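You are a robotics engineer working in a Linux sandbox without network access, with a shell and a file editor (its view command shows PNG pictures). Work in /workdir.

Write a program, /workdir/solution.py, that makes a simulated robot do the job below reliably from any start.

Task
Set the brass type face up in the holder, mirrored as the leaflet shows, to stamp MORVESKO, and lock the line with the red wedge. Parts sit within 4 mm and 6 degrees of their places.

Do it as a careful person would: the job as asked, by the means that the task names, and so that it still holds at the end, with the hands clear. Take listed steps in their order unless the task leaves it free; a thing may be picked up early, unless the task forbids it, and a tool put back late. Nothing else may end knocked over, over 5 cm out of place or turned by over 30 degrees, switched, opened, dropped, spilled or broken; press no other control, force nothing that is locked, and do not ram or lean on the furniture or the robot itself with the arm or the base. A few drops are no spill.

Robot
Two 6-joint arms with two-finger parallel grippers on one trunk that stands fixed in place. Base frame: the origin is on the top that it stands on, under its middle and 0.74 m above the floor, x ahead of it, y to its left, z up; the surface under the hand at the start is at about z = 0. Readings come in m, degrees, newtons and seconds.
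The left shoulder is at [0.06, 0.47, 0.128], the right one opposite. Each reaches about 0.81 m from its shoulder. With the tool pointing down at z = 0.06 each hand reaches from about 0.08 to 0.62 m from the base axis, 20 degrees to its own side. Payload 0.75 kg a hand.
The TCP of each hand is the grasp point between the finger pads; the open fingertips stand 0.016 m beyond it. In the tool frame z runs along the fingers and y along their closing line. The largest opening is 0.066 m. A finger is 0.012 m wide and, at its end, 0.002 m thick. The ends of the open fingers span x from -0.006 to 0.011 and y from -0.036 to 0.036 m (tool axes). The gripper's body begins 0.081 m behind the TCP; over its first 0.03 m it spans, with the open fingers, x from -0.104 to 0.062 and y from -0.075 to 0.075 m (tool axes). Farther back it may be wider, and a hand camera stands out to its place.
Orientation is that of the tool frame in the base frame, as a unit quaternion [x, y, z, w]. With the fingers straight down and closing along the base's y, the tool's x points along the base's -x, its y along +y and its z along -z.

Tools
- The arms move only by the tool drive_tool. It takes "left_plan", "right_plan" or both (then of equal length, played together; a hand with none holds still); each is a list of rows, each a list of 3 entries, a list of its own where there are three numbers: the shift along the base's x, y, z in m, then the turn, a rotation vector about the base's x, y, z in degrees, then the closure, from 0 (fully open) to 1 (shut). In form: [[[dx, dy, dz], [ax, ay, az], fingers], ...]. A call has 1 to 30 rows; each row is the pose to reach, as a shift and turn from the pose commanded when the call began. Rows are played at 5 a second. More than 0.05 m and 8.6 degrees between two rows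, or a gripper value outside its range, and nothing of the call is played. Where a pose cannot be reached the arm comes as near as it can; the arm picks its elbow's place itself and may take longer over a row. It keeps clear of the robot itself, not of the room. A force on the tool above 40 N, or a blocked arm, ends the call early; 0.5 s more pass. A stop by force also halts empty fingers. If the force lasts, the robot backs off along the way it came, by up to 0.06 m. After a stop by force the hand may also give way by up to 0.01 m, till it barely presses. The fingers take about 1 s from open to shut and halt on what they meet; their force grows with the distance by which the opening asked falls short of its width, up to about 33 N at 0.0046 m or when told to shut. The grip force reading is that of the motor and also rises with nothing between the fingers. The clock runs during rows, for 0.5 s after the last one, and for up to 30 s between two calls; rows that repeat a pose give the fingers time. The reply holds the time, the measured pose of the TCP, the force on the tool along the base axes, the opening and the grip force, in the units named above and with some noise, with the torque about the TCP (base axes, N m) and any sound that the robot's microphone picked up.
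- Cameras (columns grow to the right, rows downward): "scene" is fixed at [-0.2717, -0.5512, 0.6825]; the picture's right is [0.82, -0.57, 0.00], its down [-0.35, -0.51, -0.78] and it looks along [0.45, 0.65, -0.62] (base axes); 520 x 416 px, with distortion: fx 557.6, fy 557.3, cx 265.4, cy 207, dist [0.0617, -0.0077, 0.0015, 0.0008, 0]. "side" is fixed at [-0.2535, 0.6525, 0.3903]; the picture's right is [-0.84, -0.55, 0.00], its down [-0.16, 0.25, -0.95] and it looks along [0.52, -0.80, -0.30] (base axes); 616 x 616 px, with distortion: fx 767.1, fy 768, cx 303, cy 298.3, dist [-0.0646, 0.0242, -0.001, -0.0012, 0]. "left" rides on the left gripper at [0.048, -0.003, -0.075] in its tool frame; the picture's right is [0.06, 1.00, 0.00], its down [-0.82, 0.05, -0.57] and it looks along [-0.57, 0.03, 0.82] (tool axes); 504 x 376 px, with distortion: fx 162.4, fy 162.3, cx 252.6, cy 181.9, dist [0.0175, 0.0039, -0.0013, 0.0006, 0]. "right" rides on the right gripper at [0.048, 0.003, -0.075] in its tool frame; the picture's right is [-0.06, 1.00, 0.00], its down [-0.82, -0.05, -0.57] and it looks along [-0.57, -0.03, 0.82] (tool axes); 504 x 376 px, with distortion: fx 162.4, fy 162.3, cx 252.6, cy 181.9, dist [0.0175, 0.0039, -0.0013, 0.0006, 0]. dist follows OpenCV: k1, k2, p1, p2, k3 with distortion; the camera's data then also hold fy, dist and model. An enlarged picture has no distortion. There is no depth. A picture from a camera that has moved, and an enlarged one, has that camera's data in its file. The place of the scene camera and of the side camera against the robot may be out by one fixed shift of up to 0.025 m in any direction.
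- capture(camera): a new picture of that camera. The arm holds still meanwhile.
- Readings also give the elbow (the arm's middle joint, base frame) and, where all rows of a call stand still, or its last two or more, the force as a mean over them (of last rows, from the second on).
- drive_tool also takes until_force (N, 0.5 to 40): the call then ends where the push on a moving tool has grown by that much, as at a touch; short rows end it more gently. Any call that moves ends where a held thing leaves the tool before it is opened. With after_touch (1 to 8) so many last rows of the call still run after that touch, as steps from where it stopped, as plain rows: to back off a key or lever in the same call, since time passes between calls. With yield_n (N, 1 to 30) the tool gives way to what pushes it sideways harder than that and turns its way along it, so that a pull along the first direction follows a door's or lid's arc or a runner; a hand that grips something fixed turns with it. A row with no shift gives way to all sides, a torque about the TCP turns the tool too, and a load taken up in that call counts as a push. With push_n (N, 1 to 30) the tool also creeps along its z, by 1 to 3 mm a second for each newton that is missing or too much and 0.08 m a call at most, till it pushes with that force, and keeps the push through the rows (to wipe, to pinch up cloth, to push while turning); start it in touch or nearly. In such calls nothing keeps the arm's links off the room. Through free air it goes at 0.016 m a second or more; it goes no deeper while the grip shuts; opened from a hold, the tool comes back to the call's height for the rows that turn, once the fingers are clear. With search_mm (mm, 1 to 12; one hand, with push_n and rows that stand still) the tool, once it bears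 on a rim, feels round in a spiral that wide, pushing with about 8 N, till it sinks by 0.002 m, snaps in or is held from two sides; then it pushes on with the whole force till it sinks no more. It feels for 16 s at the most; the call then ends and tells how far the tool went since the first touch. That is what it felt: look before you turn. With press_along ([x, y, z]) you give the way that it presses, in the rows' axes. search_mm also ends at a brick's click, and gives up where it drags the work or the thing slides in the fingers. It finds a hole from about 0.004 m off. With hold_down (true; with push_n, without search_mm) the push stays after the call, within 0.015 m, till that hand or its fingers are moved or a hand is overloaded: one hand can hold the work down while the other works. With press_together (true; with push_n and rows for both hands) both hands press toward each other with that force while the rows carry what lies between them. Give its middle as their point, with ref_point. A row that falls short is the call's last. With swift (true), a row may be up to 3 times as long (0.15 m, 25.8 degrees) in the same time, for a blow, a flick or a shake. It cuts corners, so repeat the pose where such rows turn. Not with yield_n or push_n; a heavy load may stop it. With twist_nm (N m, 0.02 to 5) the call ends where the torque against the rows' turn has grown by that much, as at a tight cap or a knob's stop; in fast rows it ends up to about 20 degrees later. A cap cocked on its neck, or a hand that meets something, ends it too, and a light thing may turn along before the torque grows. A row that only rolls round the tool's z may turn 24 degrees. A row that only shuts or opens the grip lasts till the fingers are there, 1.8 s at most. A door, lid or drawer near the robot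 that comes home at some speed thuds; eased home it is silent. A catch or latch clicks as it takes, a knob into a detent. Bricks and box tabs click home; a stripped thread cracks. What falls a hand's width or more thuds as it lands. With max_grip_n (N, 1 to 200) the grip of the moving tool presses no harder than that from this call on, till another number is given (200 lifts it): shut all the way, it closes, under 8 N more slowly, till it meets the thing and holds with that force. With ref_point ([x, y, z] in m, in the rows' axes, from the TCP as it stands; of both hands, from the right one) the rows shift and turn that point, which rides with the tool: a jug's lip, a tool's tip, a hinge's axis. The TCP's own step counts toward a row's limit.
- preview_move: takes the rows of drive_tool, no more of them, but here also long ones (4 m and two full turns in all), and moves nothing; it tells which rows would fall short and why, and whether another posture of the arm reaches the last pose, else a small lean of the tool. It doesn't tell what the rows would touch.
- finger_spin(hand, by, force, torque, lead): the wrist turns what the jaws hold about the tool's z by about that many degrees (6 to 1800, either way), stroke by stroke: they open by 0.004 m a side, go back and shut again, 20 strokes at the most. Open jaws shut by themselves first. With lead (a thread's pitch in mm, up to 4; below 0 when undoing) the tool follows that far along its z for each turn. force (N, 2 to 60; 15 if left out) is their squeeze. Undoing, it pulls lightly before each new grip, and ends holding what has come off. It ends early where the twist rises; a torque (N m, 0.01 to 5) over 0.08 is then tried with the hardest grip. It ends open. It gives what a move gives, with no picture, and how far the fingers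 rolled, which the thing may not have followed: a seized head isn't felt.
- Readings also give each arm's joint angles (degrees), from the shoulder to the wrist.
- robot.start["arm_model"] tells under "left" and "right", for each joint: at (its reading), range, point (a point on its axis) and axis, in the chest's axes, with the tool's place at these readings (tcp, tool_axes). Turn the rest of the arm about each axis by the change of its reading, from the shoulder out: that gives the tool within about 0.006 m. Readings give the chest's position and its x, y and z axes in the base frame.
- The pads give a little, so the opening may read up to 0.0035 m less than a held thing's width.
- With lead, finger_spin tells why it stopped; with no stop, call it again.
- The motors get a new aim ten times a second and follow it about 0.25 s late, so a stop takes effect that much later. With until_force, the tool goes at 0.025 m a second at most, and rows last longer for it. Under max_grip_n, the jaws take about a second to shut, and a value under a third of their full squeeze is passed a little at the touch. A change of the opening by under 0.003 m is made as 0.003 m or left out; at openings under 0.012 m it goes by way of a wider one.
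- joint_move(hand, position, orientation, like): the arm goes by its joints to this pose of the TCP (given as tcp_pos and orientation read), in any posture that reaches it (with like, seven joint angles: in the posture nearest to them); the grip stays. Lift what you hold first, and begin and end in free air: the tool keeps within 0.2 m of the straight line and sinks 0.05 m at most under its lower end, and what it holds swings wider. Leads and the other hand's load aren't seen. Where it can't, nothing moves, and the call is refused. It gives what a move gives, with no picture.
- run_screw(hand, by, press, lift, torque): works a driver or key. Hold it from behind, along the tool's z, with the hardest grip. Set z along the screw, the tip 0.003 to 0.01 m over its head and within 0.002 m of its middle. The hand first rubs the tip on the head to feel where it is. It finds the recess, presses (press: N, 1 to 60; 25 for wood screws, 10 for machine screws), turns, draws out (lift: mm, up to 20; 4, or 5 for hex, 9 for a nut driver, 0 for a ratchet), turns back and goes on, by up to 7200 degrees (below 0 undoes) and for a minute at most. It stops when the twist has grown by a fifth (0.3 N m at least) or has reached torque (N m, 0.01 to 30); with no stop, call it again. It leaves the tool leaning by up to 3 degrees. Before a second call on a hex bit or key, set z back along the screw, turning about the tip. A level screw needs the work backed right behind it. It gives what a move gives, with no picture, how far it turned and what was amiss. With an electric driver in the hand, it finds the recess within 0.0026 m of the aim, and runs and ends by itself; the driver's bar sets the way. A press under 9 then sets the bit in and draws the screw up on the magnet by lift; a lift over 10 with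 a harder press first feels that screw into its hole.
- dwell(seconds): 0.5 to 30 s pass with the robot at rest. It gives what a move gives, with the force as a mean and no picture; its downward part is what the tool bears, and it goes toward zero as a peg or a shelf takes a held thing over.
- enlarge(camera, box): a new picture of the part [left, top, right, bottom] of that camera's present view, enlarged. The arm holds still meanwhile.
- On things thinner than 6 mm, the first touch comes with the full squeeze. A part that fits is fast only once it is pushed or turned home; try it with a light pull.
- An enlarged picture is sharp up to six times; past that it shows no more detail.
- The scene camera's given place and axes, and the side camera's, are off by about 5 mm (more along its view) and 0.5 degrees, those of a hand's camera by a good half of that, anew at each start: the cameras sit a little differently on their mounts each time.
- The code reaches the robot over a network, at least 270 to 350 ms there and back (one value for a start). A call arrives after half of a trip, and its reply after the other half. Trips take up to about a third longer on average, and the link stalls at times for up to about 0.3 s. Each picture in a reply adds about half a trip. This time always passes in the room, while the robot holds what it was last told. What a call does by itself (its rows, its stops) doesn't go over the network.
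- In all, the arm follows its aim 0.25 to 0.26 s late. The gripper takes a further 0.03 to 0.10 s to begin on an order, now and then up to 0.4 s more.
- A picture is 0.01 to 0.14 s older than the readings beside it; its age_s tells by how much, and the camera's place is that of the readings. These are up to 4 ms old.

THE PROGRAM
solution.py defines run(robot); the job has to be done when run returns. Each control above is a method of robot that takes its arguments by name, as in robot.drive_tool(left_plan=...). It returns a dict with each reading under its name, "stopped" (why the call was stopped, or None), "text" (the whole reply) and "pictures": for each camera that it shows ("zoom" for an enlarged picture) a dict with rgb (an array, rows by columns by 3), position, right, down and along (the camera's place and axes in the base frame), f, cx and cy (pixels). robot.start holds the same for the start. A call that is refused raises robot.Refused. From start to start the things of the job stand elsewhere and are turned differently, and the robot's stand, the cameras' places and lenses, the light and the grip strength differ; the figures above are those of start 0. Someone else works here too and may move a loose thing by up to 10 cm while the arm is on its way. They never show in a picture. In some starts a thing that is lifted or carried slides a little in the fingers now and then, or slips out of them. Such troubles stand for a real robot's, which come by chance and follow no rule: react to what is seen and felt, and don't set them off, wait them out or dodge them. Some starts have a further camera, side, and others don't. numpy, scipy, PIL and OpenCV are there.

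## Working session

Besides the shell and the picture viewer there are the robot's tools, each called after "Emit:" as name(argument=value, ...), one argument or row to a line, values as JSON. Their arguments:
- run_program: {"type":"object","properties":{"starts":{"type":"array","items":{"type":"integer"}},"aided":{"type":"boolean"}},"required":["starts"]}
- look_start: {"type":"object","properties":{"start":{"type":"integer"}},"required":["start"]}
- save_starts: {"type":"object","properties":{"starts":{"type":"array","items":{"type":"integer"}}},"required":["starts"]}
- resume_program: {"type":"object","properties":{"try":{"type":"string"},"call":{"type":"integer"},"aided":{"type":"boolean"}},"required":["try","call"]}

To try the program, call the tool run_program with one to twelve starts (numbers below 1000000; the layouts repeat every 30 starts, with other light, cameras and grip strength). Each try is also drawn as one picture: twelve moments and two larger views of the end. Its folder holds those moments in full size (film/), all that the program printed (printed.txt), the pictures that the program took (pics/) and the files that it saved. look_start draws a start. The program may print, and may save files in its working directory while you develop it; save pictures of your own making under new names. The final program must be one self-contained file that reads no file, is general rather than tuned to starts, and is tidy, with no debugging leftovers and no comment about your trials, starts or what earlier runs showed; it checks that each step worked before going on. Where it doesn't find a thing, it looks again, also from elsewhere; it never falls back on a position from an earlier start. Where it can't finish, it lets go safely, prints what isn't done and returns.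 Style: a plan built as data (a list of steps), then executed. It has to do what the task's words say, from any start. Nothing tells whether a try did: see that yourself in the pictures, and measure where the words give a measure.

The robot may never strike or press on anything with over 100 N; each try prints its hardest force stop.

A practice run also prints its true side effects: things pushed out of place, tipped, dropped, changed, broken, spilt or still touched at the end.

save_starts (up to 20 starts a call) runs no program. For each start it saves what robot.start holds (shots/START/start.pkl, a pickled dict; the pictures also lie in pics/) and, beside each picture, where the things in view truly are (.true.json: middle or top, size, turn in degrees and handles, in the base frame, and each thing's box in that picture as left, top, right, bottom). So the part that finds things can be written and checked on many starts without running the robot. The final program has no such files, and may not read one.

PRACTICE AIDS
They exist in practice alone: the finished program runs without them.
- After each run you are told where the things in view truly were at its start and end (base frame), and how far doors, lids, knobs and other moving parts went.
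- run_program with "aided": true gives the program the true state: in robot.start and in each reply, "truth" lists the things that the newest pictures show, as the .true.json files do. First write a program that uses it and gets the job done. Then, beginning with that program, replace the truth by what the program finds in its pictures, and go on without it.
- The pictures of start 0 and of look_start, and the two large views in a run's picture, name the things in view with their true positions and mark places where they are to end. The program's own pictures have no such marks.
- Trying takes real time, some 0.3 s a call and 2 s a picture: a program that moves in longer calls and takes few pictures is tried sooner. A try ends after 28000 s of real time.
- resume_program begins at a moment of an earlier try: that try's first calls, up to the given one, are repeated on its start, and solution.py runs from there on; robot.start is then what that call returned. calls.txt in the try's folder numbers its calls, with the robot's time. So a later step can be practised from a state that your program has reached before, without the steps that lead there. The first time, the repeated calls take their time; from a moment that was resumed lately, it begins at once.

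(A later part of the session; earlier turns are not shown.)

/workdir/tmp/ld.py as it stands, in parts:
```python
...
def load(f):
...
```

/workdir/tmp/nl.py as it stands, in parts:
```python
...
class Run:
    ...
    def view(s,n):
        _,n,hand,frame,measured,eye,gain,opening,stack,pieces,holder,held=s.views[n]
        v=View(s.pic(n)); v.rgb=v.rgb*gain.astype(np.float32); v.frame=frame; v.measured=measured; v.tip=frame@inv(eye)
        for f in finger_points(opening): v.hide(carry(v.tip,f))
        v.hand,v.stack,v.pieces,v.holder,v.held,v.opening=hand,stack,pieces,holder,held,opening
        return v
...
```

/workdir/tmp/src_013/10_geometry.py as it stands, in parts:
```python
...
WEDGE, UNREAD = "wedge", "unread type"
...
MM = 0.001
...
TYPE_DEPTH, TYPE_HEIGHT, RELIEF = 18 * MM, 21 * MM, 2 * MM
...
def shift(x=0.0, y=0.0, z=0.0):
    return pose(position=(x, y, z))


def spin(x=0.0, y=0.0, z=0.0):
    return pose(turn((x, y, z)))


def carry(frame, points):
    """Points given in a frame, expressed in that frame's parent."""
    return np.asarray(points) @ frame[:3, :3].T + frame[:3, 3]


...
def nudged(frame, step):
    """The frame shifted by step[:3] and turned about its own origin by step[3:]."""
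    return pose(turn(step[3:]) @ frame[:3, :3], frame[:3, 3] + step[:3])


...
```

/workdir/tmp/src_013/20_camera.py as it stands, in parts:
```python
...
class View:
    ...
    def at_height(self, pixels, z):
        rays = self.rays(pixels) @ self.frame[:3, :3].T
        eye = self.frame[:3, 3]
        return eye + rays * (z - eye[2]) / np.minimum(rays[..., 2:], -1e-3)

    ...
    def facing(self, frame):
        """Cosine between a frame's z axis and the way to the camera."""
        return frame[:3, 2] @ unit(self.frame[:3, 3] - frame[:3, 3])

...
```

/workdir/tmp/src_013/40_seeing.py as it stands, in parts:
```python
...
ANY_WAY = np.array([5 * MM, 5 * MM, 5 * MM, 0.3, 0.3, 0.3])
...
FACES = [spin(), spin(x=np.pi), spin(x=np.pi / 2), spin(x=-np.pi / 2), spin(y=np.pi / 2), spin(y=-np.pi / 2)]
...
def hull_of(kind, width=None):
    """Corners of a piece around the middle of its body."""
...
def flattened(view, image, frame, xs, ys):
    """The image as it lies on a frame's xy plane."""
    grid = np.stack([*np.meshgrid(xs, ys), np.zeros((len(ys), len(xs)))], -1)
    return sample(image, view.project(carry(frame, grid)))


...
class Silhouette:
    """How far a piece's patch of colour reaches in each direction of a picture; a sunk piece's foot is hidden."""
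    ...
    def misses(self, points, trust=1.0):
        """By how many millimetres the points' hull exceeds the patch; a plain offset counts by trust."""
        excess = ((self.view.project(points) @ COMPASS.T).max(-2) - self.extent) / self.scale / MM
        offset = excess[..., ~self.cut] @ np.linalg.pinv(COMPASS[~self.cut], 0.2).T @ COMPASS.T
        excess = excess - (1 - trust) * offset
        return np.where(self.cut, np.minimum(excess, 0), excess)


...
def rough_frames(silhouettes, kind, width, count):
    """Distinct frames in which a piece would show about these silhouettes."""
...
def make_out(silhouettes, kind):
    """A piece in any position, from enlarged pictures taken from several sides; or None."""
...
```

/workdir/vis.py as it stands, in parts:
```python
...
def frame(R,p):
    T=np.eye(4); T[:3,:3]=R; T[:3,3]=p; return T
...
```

View /workdir/tmp/m1.png

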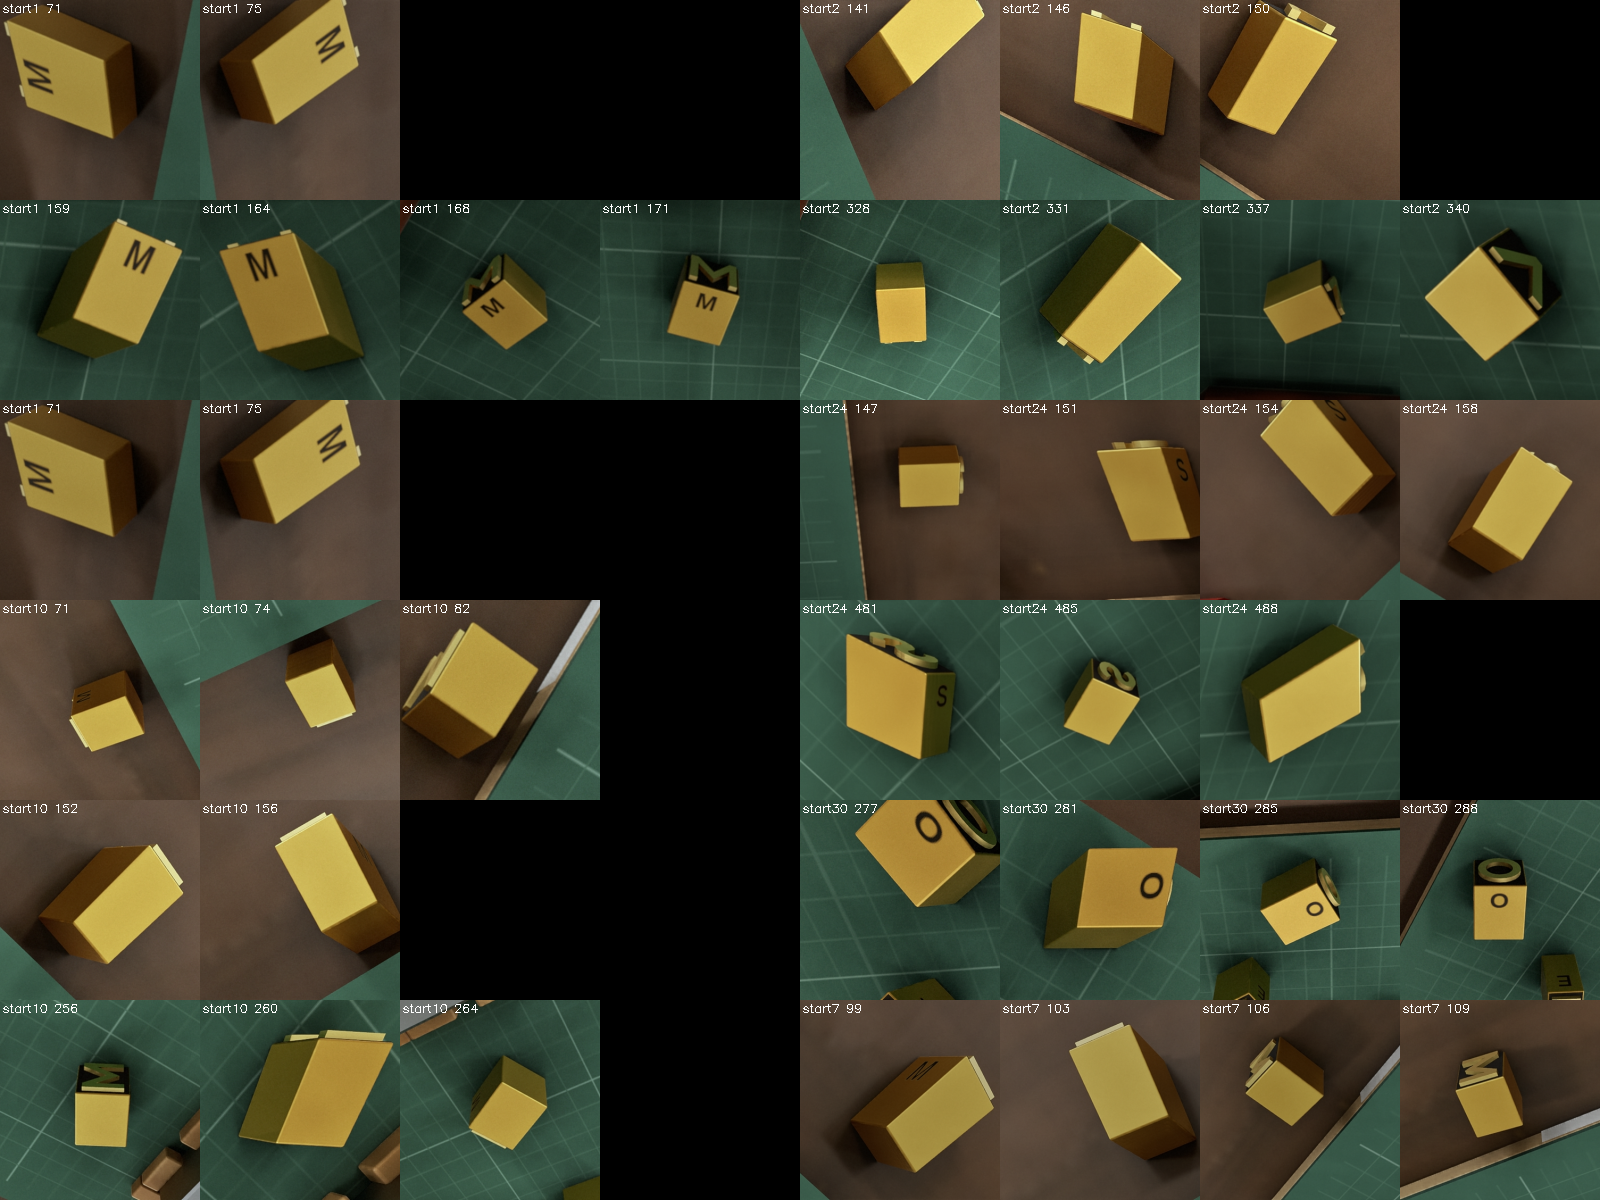

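View /workdir/tmp/m2.png

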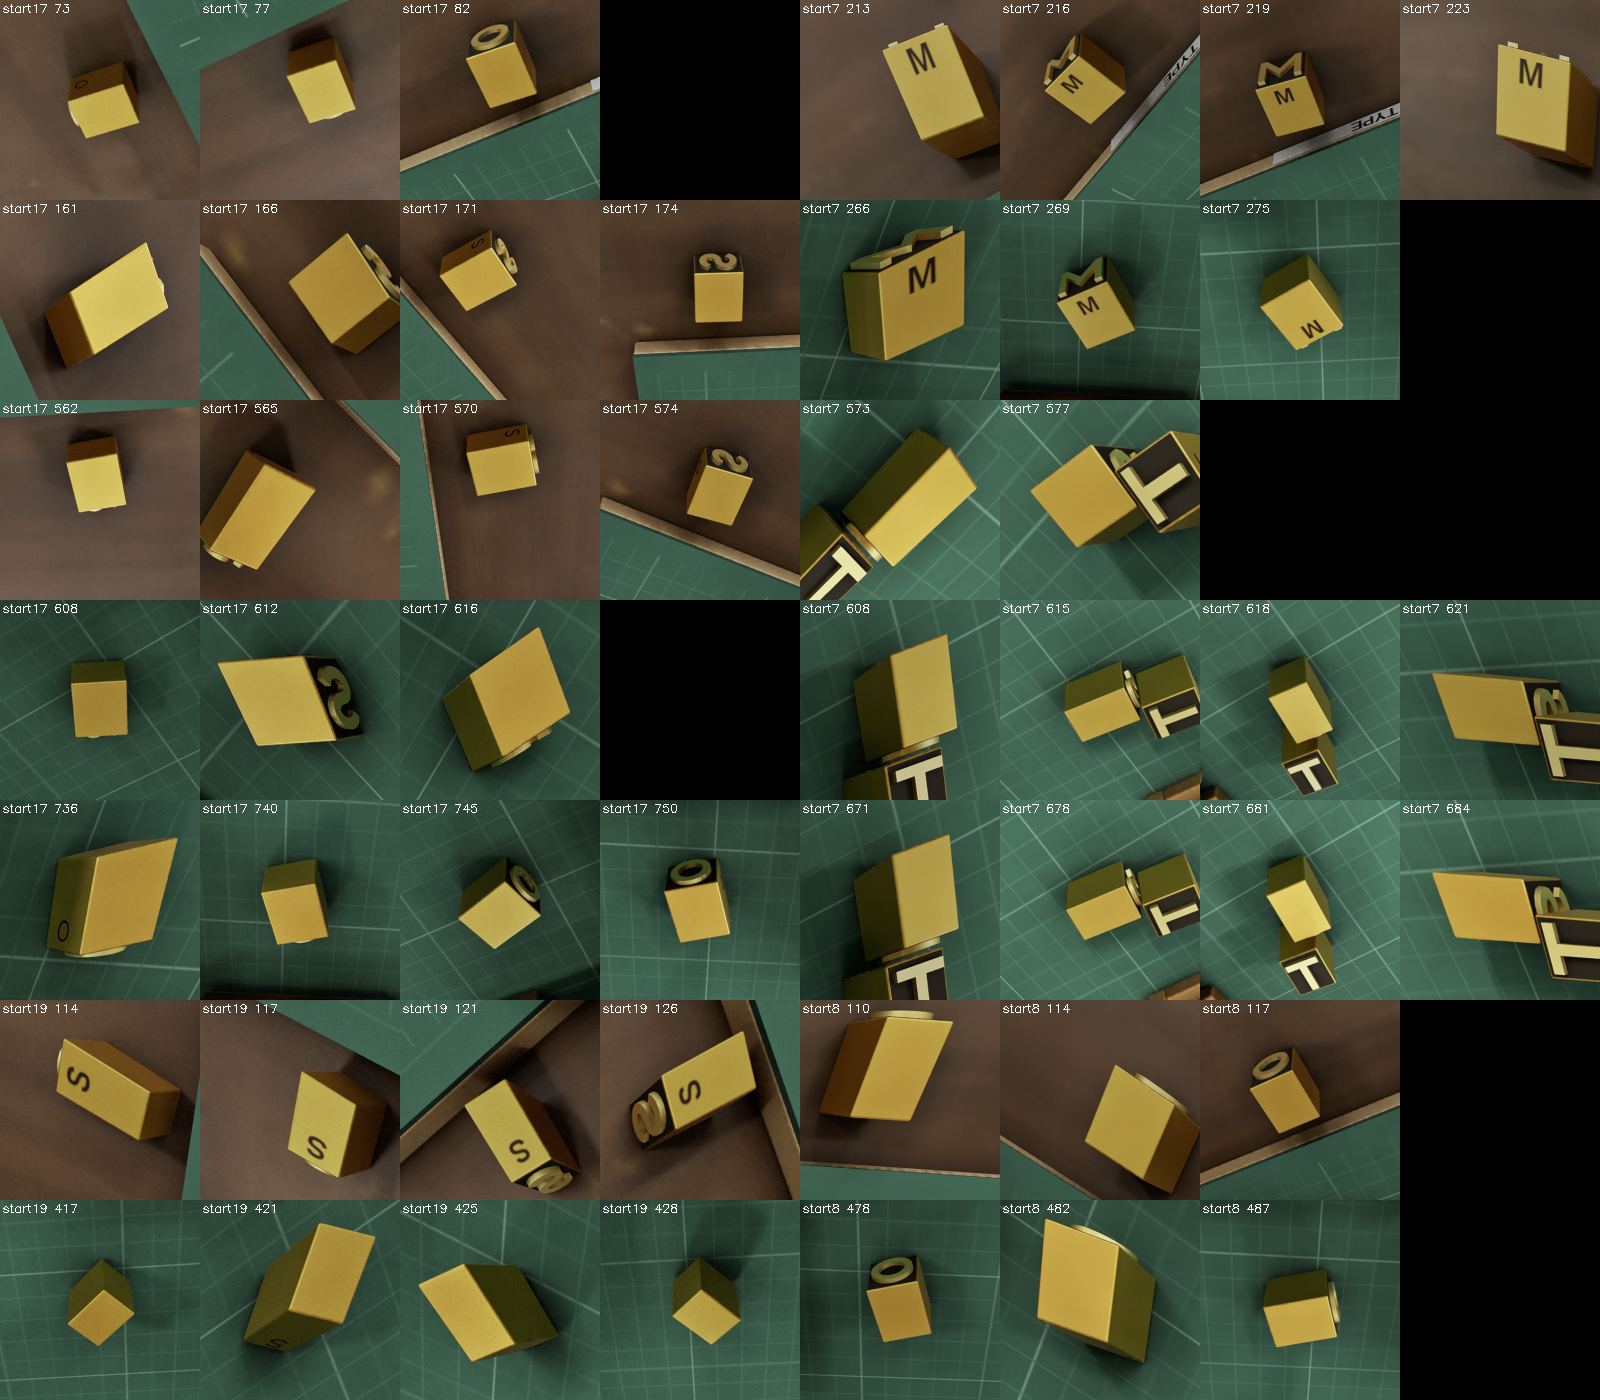

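```bash
cd /workdir/tmp; cat > t15.py <<'EOF'
from nl import *
import time
cases=pickle.load(open('lying.pkl','rb'))
sel=[c for c in cases if 'type' in c[1]['name'] and not (c[0]=='013_start7' and 560<c[2][0]) and len(c[2])>1]
QT=[f@spin(z=a) for f in FACES for a in (0,np.pi/2)]
def busy(view,face,xs,ys):
    if view.facing(face)<0.3 or not flattened(view,view.visible,face,xs,ys).all(): return None
    patch=cv2.GaussianBlur(flattened(view,view.light,face,xs,ys),(0,0),0.7)
    return np.percentile(cv2.morphologyEx(patch,cv2.MORPH_GRADIENT,np.ones((3,3),np.uint8)),92)/np.median(patch)
def regions(frame,width):
    half=np.array([width,TYPE_DEPTH,TYPE_HEIGHT])/2
    xs=np.arange(-4,4.1,0.4)*MM; 
    out=[(frame@shift(z=half[2]+MM),xs,xs,True),(frame@spin(x=np.pi)@shift(z=half[2]),xs,xs,False)]
    for k in range(4):
        side=frame@spin(z=k*np.pi/2)@shift(y=-half[(k+1)%2])@spin(x=np.pi/2)
        out+=[(side,xs,np.arange(1,8.1,0.4)*MM,k==0),(side,xs,np.arange(-8,-0.9,0.4)*MM,False)]
    return out
def fit_w(sil,frame,width):
    def misfit(x):
        corners = hull_of(UNREAD, np.clip(width + x[6] * 3 * MM, 13 * MM, 19.2 * MM))
        points = carry(nudged(frame, x[:6] * ANY_WAY), corners)
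        return np.concatenate([each.misses(points, 0.4 if each.view.measured else 0.12) for each in sil] + [0.2 * x])
    fit = least_squares(misfit, np.zeros(7), loss="soft_l1", f_scale=0.3, diff_step=1e-3, max_nfev=15)
    return np.minimum(np.abs(fit.fun[:-7]), 1.5).mean(), nudged(frame, fit.x[:6] * ANY_WAY), np.clip(width + fit.x[6] * 3 * MM, 13 * MM, 19.2 * MM)
runs={}
for name,t,ns in sel:
    R=runs.get(name) or Run(name); runs={name:R}
    sil=[]
    for n in ns[:4]:
        V=R.view(n); c=V.at_height(V.size/2,t['centre'][2]); sil.append(Silhouette(V,UNREAD,c,False))
    sil=[s for s in sil if s.found]; views=[s.view for s in sil]
    t0=time.time()
    old=make_out(sil,UNREAD); t1=time.time()
    fits=[fit_w(sil,f,w) for w in (14.5*MM,18*MM) for f in rough_frames(sil,UNREAD,w,3)]
    best=min(fits,key=lambda f:f[0])
    hyp=[]
    for q in QT:
        m,f,w=fit_w(sil,best[1]@q,16.5*MM)
        for roll in (0,np.pi):
            g=f@spin(z=roll); cost=0; lv=[]
            for face,xs,ys,marked in regions(g,w):
                seen=[b for b in (busy(v,face,xs,ys) for v in views) if b is not None]
                if seen:
                    level=np.median(seen); lv.append('%s%.2f'%('*' if marked else '',level))
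                    level=np.clip((level-0.03)/0.07,0,1); cost+=1-level if marked else level
                else: lv.append('-')
            hyp.append((cost+3*m,cost,m,g,w,lv))
    hyp.sort(key=lambda h:h[0])
    print(name,ns[:4],'w',t['size'][0],'old',old and (old.kind,old.frame[:3,2],old.frame[:3,1]),'%.1f %.1f'%(t1-t0,time.time()-t1))
    for h in hyp[:3]: print('    %.2f c%.2f m%.2f'%h[:3],h[3][:3,2],h[3][:3,1],'w%.1f'%(h[4]/MM),' '.join(h[5]))
EOF
python t15.py
```

```text
012_start1 [71, 75] w 0.019 old ('unread type', array([-0.97, -0.22,  0.  ]), array([-0.  ,  0.01,  1.  ])) 0.3 0.3
    0.32 c0.00 m0.11 [-0.97 -0.22  0.  ] [ 0.   -0.01 -1.  ] w18.6 - 0.03 *0.33 0.00 0.01 0.02 - - - -
    1.32 c1.00 m0.11 [-0.97 -0.22  0.  ] [-0.    0.01  1.  ] w18.6 - 0.03 - - - - 0.33 0.00 0.01 0.02
    1.55 c1.00 m0.18 [-0.97 -0.22  0.01] [-0.22  0.97 -0.02] w18.7 - 0.03 - - 0.34 0.00 0.01 0.01 - -
012_start1 [159, 164, 168, 171] w 0.019 old ('M', array([-0.26, -0.97, -0.  ]), array([ 0.,  0., -1.])) 0.4 0.5
    0.47 c0.00 m0.16 [-0.26 -0.97 -0.01] [ 0.01  0.01 -1.  ] w19.0 *0.50 0.02 *0.38 0.01 0.02 0.02 - - 0.02 0.02
    1.47 c1.00 m0.16 [-0.26 -0.97 -0.01] [-0.01 -0.01  1.  ] w19.0 *0.50 0.02 - - 0.02 0.02 0.38 0.01 0.02 0.02
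    2.67 c2.00 m0.22 [-0.25 -0.97 -0.  ] [-0.97  0.25  0.  ] w19.1 *0.51 0.02 *0.02 0.02 0.37 0.01 0.02 0.02 - -
013_start1 [71, 75] w 0.019 old ('unread type', array([-0.97, -0.23,  0.  ]), array([-0.  ,  0.01,  1.  ])) 0.2 0.3
    0.37 c0.00 m0.12 [-0.97 -0.23  0.  ] [ 0.   -0.01 -1.  ] w18.6 - 0.03 *0.34 0.00 0.01 0.02 - - - -
    1.37 c1.00 m0.12 [-0.97 -0.23  0.  ] [-0.    0.01  1.  ] w18.6 - 0.03 - - - - 0.34 0.00 0.01 0.02
    1.62 c1.00 m0.21 [-0.97 -0.23  0.  ] [-0.23  0.97 -0.02] w18.5 - 0.03 - - 0.34 0.00 0.01 0.02 - -
013_start10 [71, 74, 82] w 0.019 old ('unread type', array([-1.  ,  0.04,  0.  ]), array([-0.04, -1.  , -0.01])) 0.3 0.4
    0.55 c0.00 m0.18 [-1.    0.04  0.01] [-0.04 -1.   -0.01] w18.6 - 0.03 *0.16 0.02 - - 0.02 0.02 0.00 0.01
    1.61 c1.00 m0.20 [-1.    0.05 -0.  ] [-0.   -0.01  1.  ] w18.1 - 0.03 - - 0.02 0.02 0.00 0.01 0.16 0.02
    2.55 c2.00 m0.18 [-1.    0.04  0.01] [0.04 1.   0.01] w18.6 - 0.03 *0.02 0.02 0.00 0.01 0.16 0.02 - -
013_start10 [152, 156] w 0.019 old ('unread type', array([-1.  ,  0.06, -0.01]), array([-0.06, -1.  , -0.01])) 0.2 0.3
    0.54 c0.00 m0.18 [-1.    0.06 -0.01] [-0.06 -1.   -0.01] w18.4 - 0.03 - - - - 0.01 0.01 0.00 0.00
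    0.57 c0.00 m0.19 [-1.    0.05 -0.01] [-0.01  0.    1.  ] w18.0 - 0.03 - - 0.02 0.01 0.00 0.00 - -
    1.54 c1.00 m0.18 [-1.    0.06 -0.01] [0.06 1.   0.01] w18.4 - 0.03 *0.01 0.01 0.00 0.00 - - - -
013_start10 [256, 260, 264] w 0.019 old ('M', array([ 0.87,  0.5 , -0.  ]), array([-0.5 ,  0.87,  0.  ])) 0.3 0.4
    0.52 c0.00 m0.17 [ 0.87  0.5  -0.03] [-0.5   0.87  0.  ] w18.6 *0.41 0.01 - - - - 0.01 0.01 0.01 0.01
    0.60 c0.00 m0.20 [ 0.87  0.5  -0.03] [0.03 0.01 1.  ] w18.1 *0.41 0.01 - - 0.01 0.01 0.01 0.01 - -
    1.52 c1.00 m0.17 [ 0.87  0.5  -0.03] [ 0.5  -0.87 -0.  ] w18.6 *0.41 0.01 *0.01 0.01 0.01 0.01 - - - -
013_start17 [73, 77, 82] w 0.017 old ('O', array([-1. ,  0.1,  0. ]), array([-0.1, -1. , -0. ])) 0.3 0.4
    0.61 c0.00 m0.20 [-0.99  0.1   0.02] [-0.1  -0.99 -0.01] w16.5 *0.41 0.03 *0.23 0.02 - - - - 0.01 0.01
    1.61 c1.00 m0.20 [-0.99  0.1   0.02] [0.1  0.99 0.01] w16.5 *0.41 0.03 - - 0.01 0.01 0.23 0.02 - -
    1.67 c1.00 m0.22 [-0.99  0.1   0.03] [ 0.03 -0.02  1.  ] w17.3 *0.43 0.03 - - - - 0.01 0.01 0.21 0.02
013_start17 [161, 166, 171, 174] w 0.014 old ('S', array([-1.  ,  0.03,  0.  ]), array([-0.03, -1.  ,  0.  ])) 0.4 0.5
    0.71 c0.00 m0.24 [-1.    0.02  0.02] [ 0.02  1.   -0.01] w13.9 *0.45 0.02 *0.28 0.01 0.00 0.01 0.02 0.02 - -
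    2.38 c1.00 m0.46 [-1.    0.02  0.02] [0.02 0.01 1.  ] w16.4 *0.46 0.02 - - 0.29 0.01 0.00 0.01 0.02 0.02
    2.71 c2.00 m0.24 [-1.    0.02  0.02] [-0.02 -1.    0.01] w13.9 *0.45 0.02 *0.02 0.02 - - 0.28 0.01 0.00 0.01
013_start17 [562, 565, 570, 574] w 0.014 old ('S', array([-0.99, -0.14,  0.  ]), array([ 0.14, -0.99,  0.  ])) 0.4 0.5
    0.45 c0.00 m0.15 [-0.99 -0.14  0.02] [-0.14  0.99 -0.  ] w13.5 *0.45 0.02 *0.33 0.02 0.01 0.01 0.02 0.01 - -
    2.06 c1.00 m0.35 [-0.99 -0.14  0.03] [0.03 0.03 1.  ] w15.9 *0.46 0.02 - - 0.32 0.02 0.01 0.01 0.02 0.01
    2.45 c2.00 m0.15 [-0.99 -0.14  0.02] [ 0.14 -0.99  0.  ] w13.5 *0.45 0.02 *0.02 0.01 - - 0.33 0.02 0.01 0.01
013_start17 [608, 612, 616] w 0.014 old ('S', array([ 0.87, -0.49, -0.  ]), array([0.49, 0.87, 0.  ])) 0.3 0.4
    0.35 c0.00 m0.12 [ 0.87 -0.49 -0.  ] [-0.49 -0.87 -0.  ] w13.6 *0.72 0.02 - - 0.01 0.01 0.02 0.02 - -
    1.35 c1.00 m0.12 [ 0.87 -0.49 -0.  ] [0.49 0.87 0.  ] w13.6 *0.72 0.02 *0.02 0.02 - - - - 0.01 0.01
    1.36 c0.00 m0.45 [ 0.87 -0.49 -0.  ] [-0.   -0.01  1.  ] w16.4 *0.71 0.02 - - - - 0.01 0.01 0.02 0.02
013_start17 [736, 740, 745, 750] w 0.017 old ('O', array([ 0.27, -0.96, -0.  ]), array([0.96, 0.27, 0.  ])) 0.4 0.5
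    0.70 c0.17 m0.18 [ 0.26 -0.96  0.  ] [ 0.96  0.26 -0.  ] w16.5 *0.64 0.02 *0.37 0.04 - - 0.03 0.03 0.01 0.01
    1.84 c1.19 m0.22 [ 0.27 -0.96 -0.  ] [ 0. -0.  1.] w17.4 *0.65 0.02 - - 0.03 0.03 0.01 0.01 0.38 0.04
    2.70 c2.16 m0.18 [ 0.26 -0.96  0.  ] [-0.96 -0.26  0.  ] w16.5 *0.64 0.02 *0.03 0.03 0.01 0.01 0.37 0.04 - -
013_start19 [114, 117, 121, 126] w 0.014 old ('unread type', array([ 0.12,  0.99, -0.04]), array([0.02, 0.04, 1.  ])) 0.4 0.6
    1.33 c0.21 m0.37 [-0.13 -0.99  0.  ] [-0.02  0.   -1.  ] w13.9 *0.21 0.03 *0.37 0.01 - - - - 0.03 0.04
    2.33 c1.21 m0.37 [-0.13 -0.99  0.  ] [ 0.02 -0.    1.  ] w13.9 *0.21 0.03 - - 0.03 0.04 0.37 0.01 - -
    4.23 c3.01 m0.41 [ 0.12  0.99 -0.04] [0.02 0.04 1.  ] w13.8 *0.04 0.38 - - - - 0.01 0.37 0.04 0.03
013_start19 [417, 421, 425, 428] w 0.014 old ('unread type', array([-0.01, -0.  , -1.  ]), array([-0.7 ,  0.71,  0.  ])) 0.5 0.6
    0.37 c0.00 m0.12 [-0. -0. -1.] [-0.7   0.71  0.  ] w13.7 - 0.01 *0.31 0.02 0.02 0.02 0.02 0.02 0.03 0.02
    2.16 c0.00 m0.72 [ 0.7  -0.71 -0.03] [ 0.03 -0.01  1.  ] w13.4 *0.32 0.02 - - 0.03 0.03 0.03 0.01 0.02 0.02
    2.37 c2.00 m0.12 [-0. -0. -1.] [ 0.7  -0.71 -0.  ] w13.7 - 0.01 *0.02 0.02 0.03 0.02 0.31 0.02 0.02 0.02
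013_start2 [141, 146, 150] w 0.016 old ('unread type', array([-0.98, -0.19, -0.01]), array([-0.01,  0.02,  1.  ])) 0.3 0.4
    0.48 c0.00 m0.16 [-0.98 -0.19 -0.01] [-0.01  0.02  1.  ] w16.0 - 0.03 - - 0.02 0.02 0.01 0.01 0.02 0.02
    1.48 c1.00 m0.16 [-0.98 -0.19 -0.01] [ 0.01 -0.02 -1.  ] w16.0 - 0.03 *0.01 0.01 0.02 0.02 - - 0.02 0.02
    1.82 c1.00 m0.27 [0.98 0.19 0.04] [-0.05  0.02  1.  ] w16.0 *0.03 - - - 0.01 0.02 0.01 0.01 0.02 0.02
013_start2 [328, 331, 337, 340] w 0.016 old ('V', array([0.86, 0.51, 0.  ]), array([-0., -0.,  1.])) 0.4 0.6
    0.54 c0.03 m0.17 [ 0.86  0.5  -0.  ] [ 0.01 -0.01  1.  ] w16.0 *0.49 0.03 - - 0.02 0.03 0.01 0.01 0.03 0.02
    1.54 c1.03 m0.17 [ 0.86  0.5  -0.  ] [-0.01  0.01 -1.  ] w16.0 *0.49 0.03 *0.01 0.01 0.03 0.02 - - 0.02 0.03
    2.27 c1.02 m0.41 [ 0.86  0.51 -0.  ] [-0.51  0.86 -0.01] w14.9 *0.50 0.03 *0.03 0.03 - - 0.01 0.02 0.01 0.01
013_start24 [147, 151, 154, 158] w 0.014 old ('unread type', array([-1.  ,  0.02,  0.01]), array([ 0.02,  1.  , -0.  ])) 0.4 0.5
    0.50 c0.00 m0.17 [-1.    0.02  0.  ] [-0.02 -1.    0.01] w13.4 - 0.01 *0.34 0.01 - - 0.01 0.01 0.00 0.00
    1.99 c1.00 m0.33 [-1.    0.01  0.04] [0.04 0.01 1.  ] w15.6 - 0.01 - - 0.01 0.01 0.00 0.00 0.29 0.01
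    2.50 c2.00 m0.17 [-1.    0.02  0.  ] [ 0.02  1.   -0.01] w13.4 - 0.01 *0.01 0.01 0.00 0.00 0.34 0.01 - -
013_start24 [481, 485, 488] w 0.014 old ('S', array([-0.87, -0.5 ,  0.  ]), array([-0.5 ,  0.87, -0.  ])) 0.3 0.4
    0.46 c0.00 m0.15 [-0.87 -0.5   0.01] [ 0.5  -0.87  0.02] w13.8 *0.43 - *0.39 0.02 - - 0.01 0.01 0.00 0.00
    2.16 c1.00 m0.39 [-0.87 -0.49  0.03] [0.02 0.02 1.  ] w16.3 *0.45 - - - 0.01 0.01 0.00 0.00 0.38 0.02
    2.46 c2.00 m0.15 [-0.87 -0.5   0.01] [-0.5   0.87 -0.02] w13.8 *0.43 - *0.01 0.01 0.00 0.00 0.39 0.02 - -
013_start30 [277, 281, 285, 288] w 0.017 old ('O', array([ 0.45, -0.89,  0.  ]), array([-0.89, -0.45, -0.  ])) 0.4 0.5
    0.38 c0.00 m0.13 [ 0.45 -0.89 -0.  ] [ 0.  0. -1.] w16.8 *1.01 0.02 *0.44 0.01 - - - - 0.02 0.03
    1.38 c1.00 m0.13 [ 0.45 -0.89 -0.  ] [-0. -0.  1.] w16.8 *1.01 0.02 - - 0.02 0.03 0.44 0.01 - -
    1.59 c1.00 m0.20 [ 0.45 -0.89  0.  ] [0.89 0.45 0.02] w16.2 *0.97 0.02 - - - - 0.03 0.03 0.43 0.01
013_start7 [99, 103, 106, 109] w 0.019 old ('M', array([-0.99,  0.13,  0.  ]), array([ 0.13,  0.99, -0.  ])) 0.4 0.5
    1.00 c0.00 m0.33 [-0.99  0.13  0.03] [ 0.13  0.99 -0.  ] w18.8 *0.31 0.02 *0.24 0.01 0.00 0.00 0.02 0.02 - -
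    2.01 c1.00 m0.34 [-0.99  0.13  0.02] [0.02 0.   1.  ] w18.3 *0.32 0.02 - - 0.25 0.01 0.00 0.00 0.02 0.02
    3.00 c2.00 m0.33 [-0.99  0.13  0.03] [-0.13 -0.99  0.  ] w18.8 *0.31 0.02 *0.02 0.02 - - 0.24 0.01 0.00 0.00
013_start7 [213, 216, 219, 223] w 0.019 old ('M', array([-0.99,  0.16,  0.  ]), array([-0., -0., -1.])) 0.4 0.5
    0.64 c0.00 m0.21 [-0.99  0.16  0.03] [-0.03  0.   -1.  ] w18.8 *0.44 0.02 *0.36 0.00 0.02 0.02 - - - -
    1.64 c1.00 m0.21 [-0.99  0.16  0.03] [ 0.03 -0.    1.  ] w18.8 *0.44 0.02 - - - - 0.36 0.00 0.02 0.02
    1.76 c1.00 m0.25 [-0.99  0.16  0.04] [0.16 0.99 0.03] w18.6 *0.45 0.02 - - 0.36 0.00 0.02 0.02 - -
013_start7 [266, 269, 275] w 0.019 old ('M', array([-0.5 ,  0.86,  0.  ]), array([ 0.,  0., -1.])) 0.3 0.4
    0.46 c0.00 m0.15 [-0.5   0.86 -0.  ] [-0. -0. -1.] w18.7 *0.50 0.01 *0.39 0.00 - - - - 0.02 0.02
    1.46 c1.00 m0.15 [-0.5   0.86 -0.  ] [0. 0. 1.] w18.7 *0.50 0.01 - - 0.02 0.02 0.39 0.00 - -
    1.58 c1.00 m0.19 [-0.51  0.86 -0.01] [-0.86 -0.51  0.02] w18.8 *0.51 0.01 - - - - 0.02 0.02 0.38 0.00
013_start8 [110, 114, 117] w 0.017 old ('O', array([-1., -0.,  0.]), array([-0.,  1., -0.])) 0.3 0.4
    0.41 c0.00 m0.14 [-1.   -0.01  0.01] [ 0.01 -0.02  1.  ] w16.9 *0.42 - - - 0.01 0.01 0.00 0.00 0.01 0.02
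    1.41 c1.00 m0.14 [-1.   -0.01  0.01] [-0.01  0.02 -1.  ] w16.9 *0.42 - *0.00 0.00 0.01 0.02 - - 0.01 0.01
    1.44 c1.00 m0.15 [-1.    0.    0.01] [0.   1.   0.01] w16.2 *0.41 - *0.01 0.01 0.00 0.00 0.01 0.02 - -
013_start8 [478, 482, 487] w 0.017 old ('O', array([-0.96, -0.27,  0.  ]), array([-0.27,  0.96,  0.  ])) 0.3 0.4
    0.45 c0.00 m0.15 [-0.96 -0.27  0.01] [ 0.01 -0.02  1.  ] w16.9 *0.72 - - - 0.01 0.01 0.00 0.00 0.01 0.01
    1.45 c1.00 m0.15 [-0.96 -0.27  0.01] [-0.01  0.02 -1.  ] w16.9 *0.72 - *0.00 0.00 0.01 0.01 - - 0.01 0.01
    1.57 c1.00 m0.19 [-0.96 -0.26  0.01] [-0.26  0.96  0.01] w16.4 *0.69 - *0.01 0.01 0.00 0.00 0.01 0.01 - -
```

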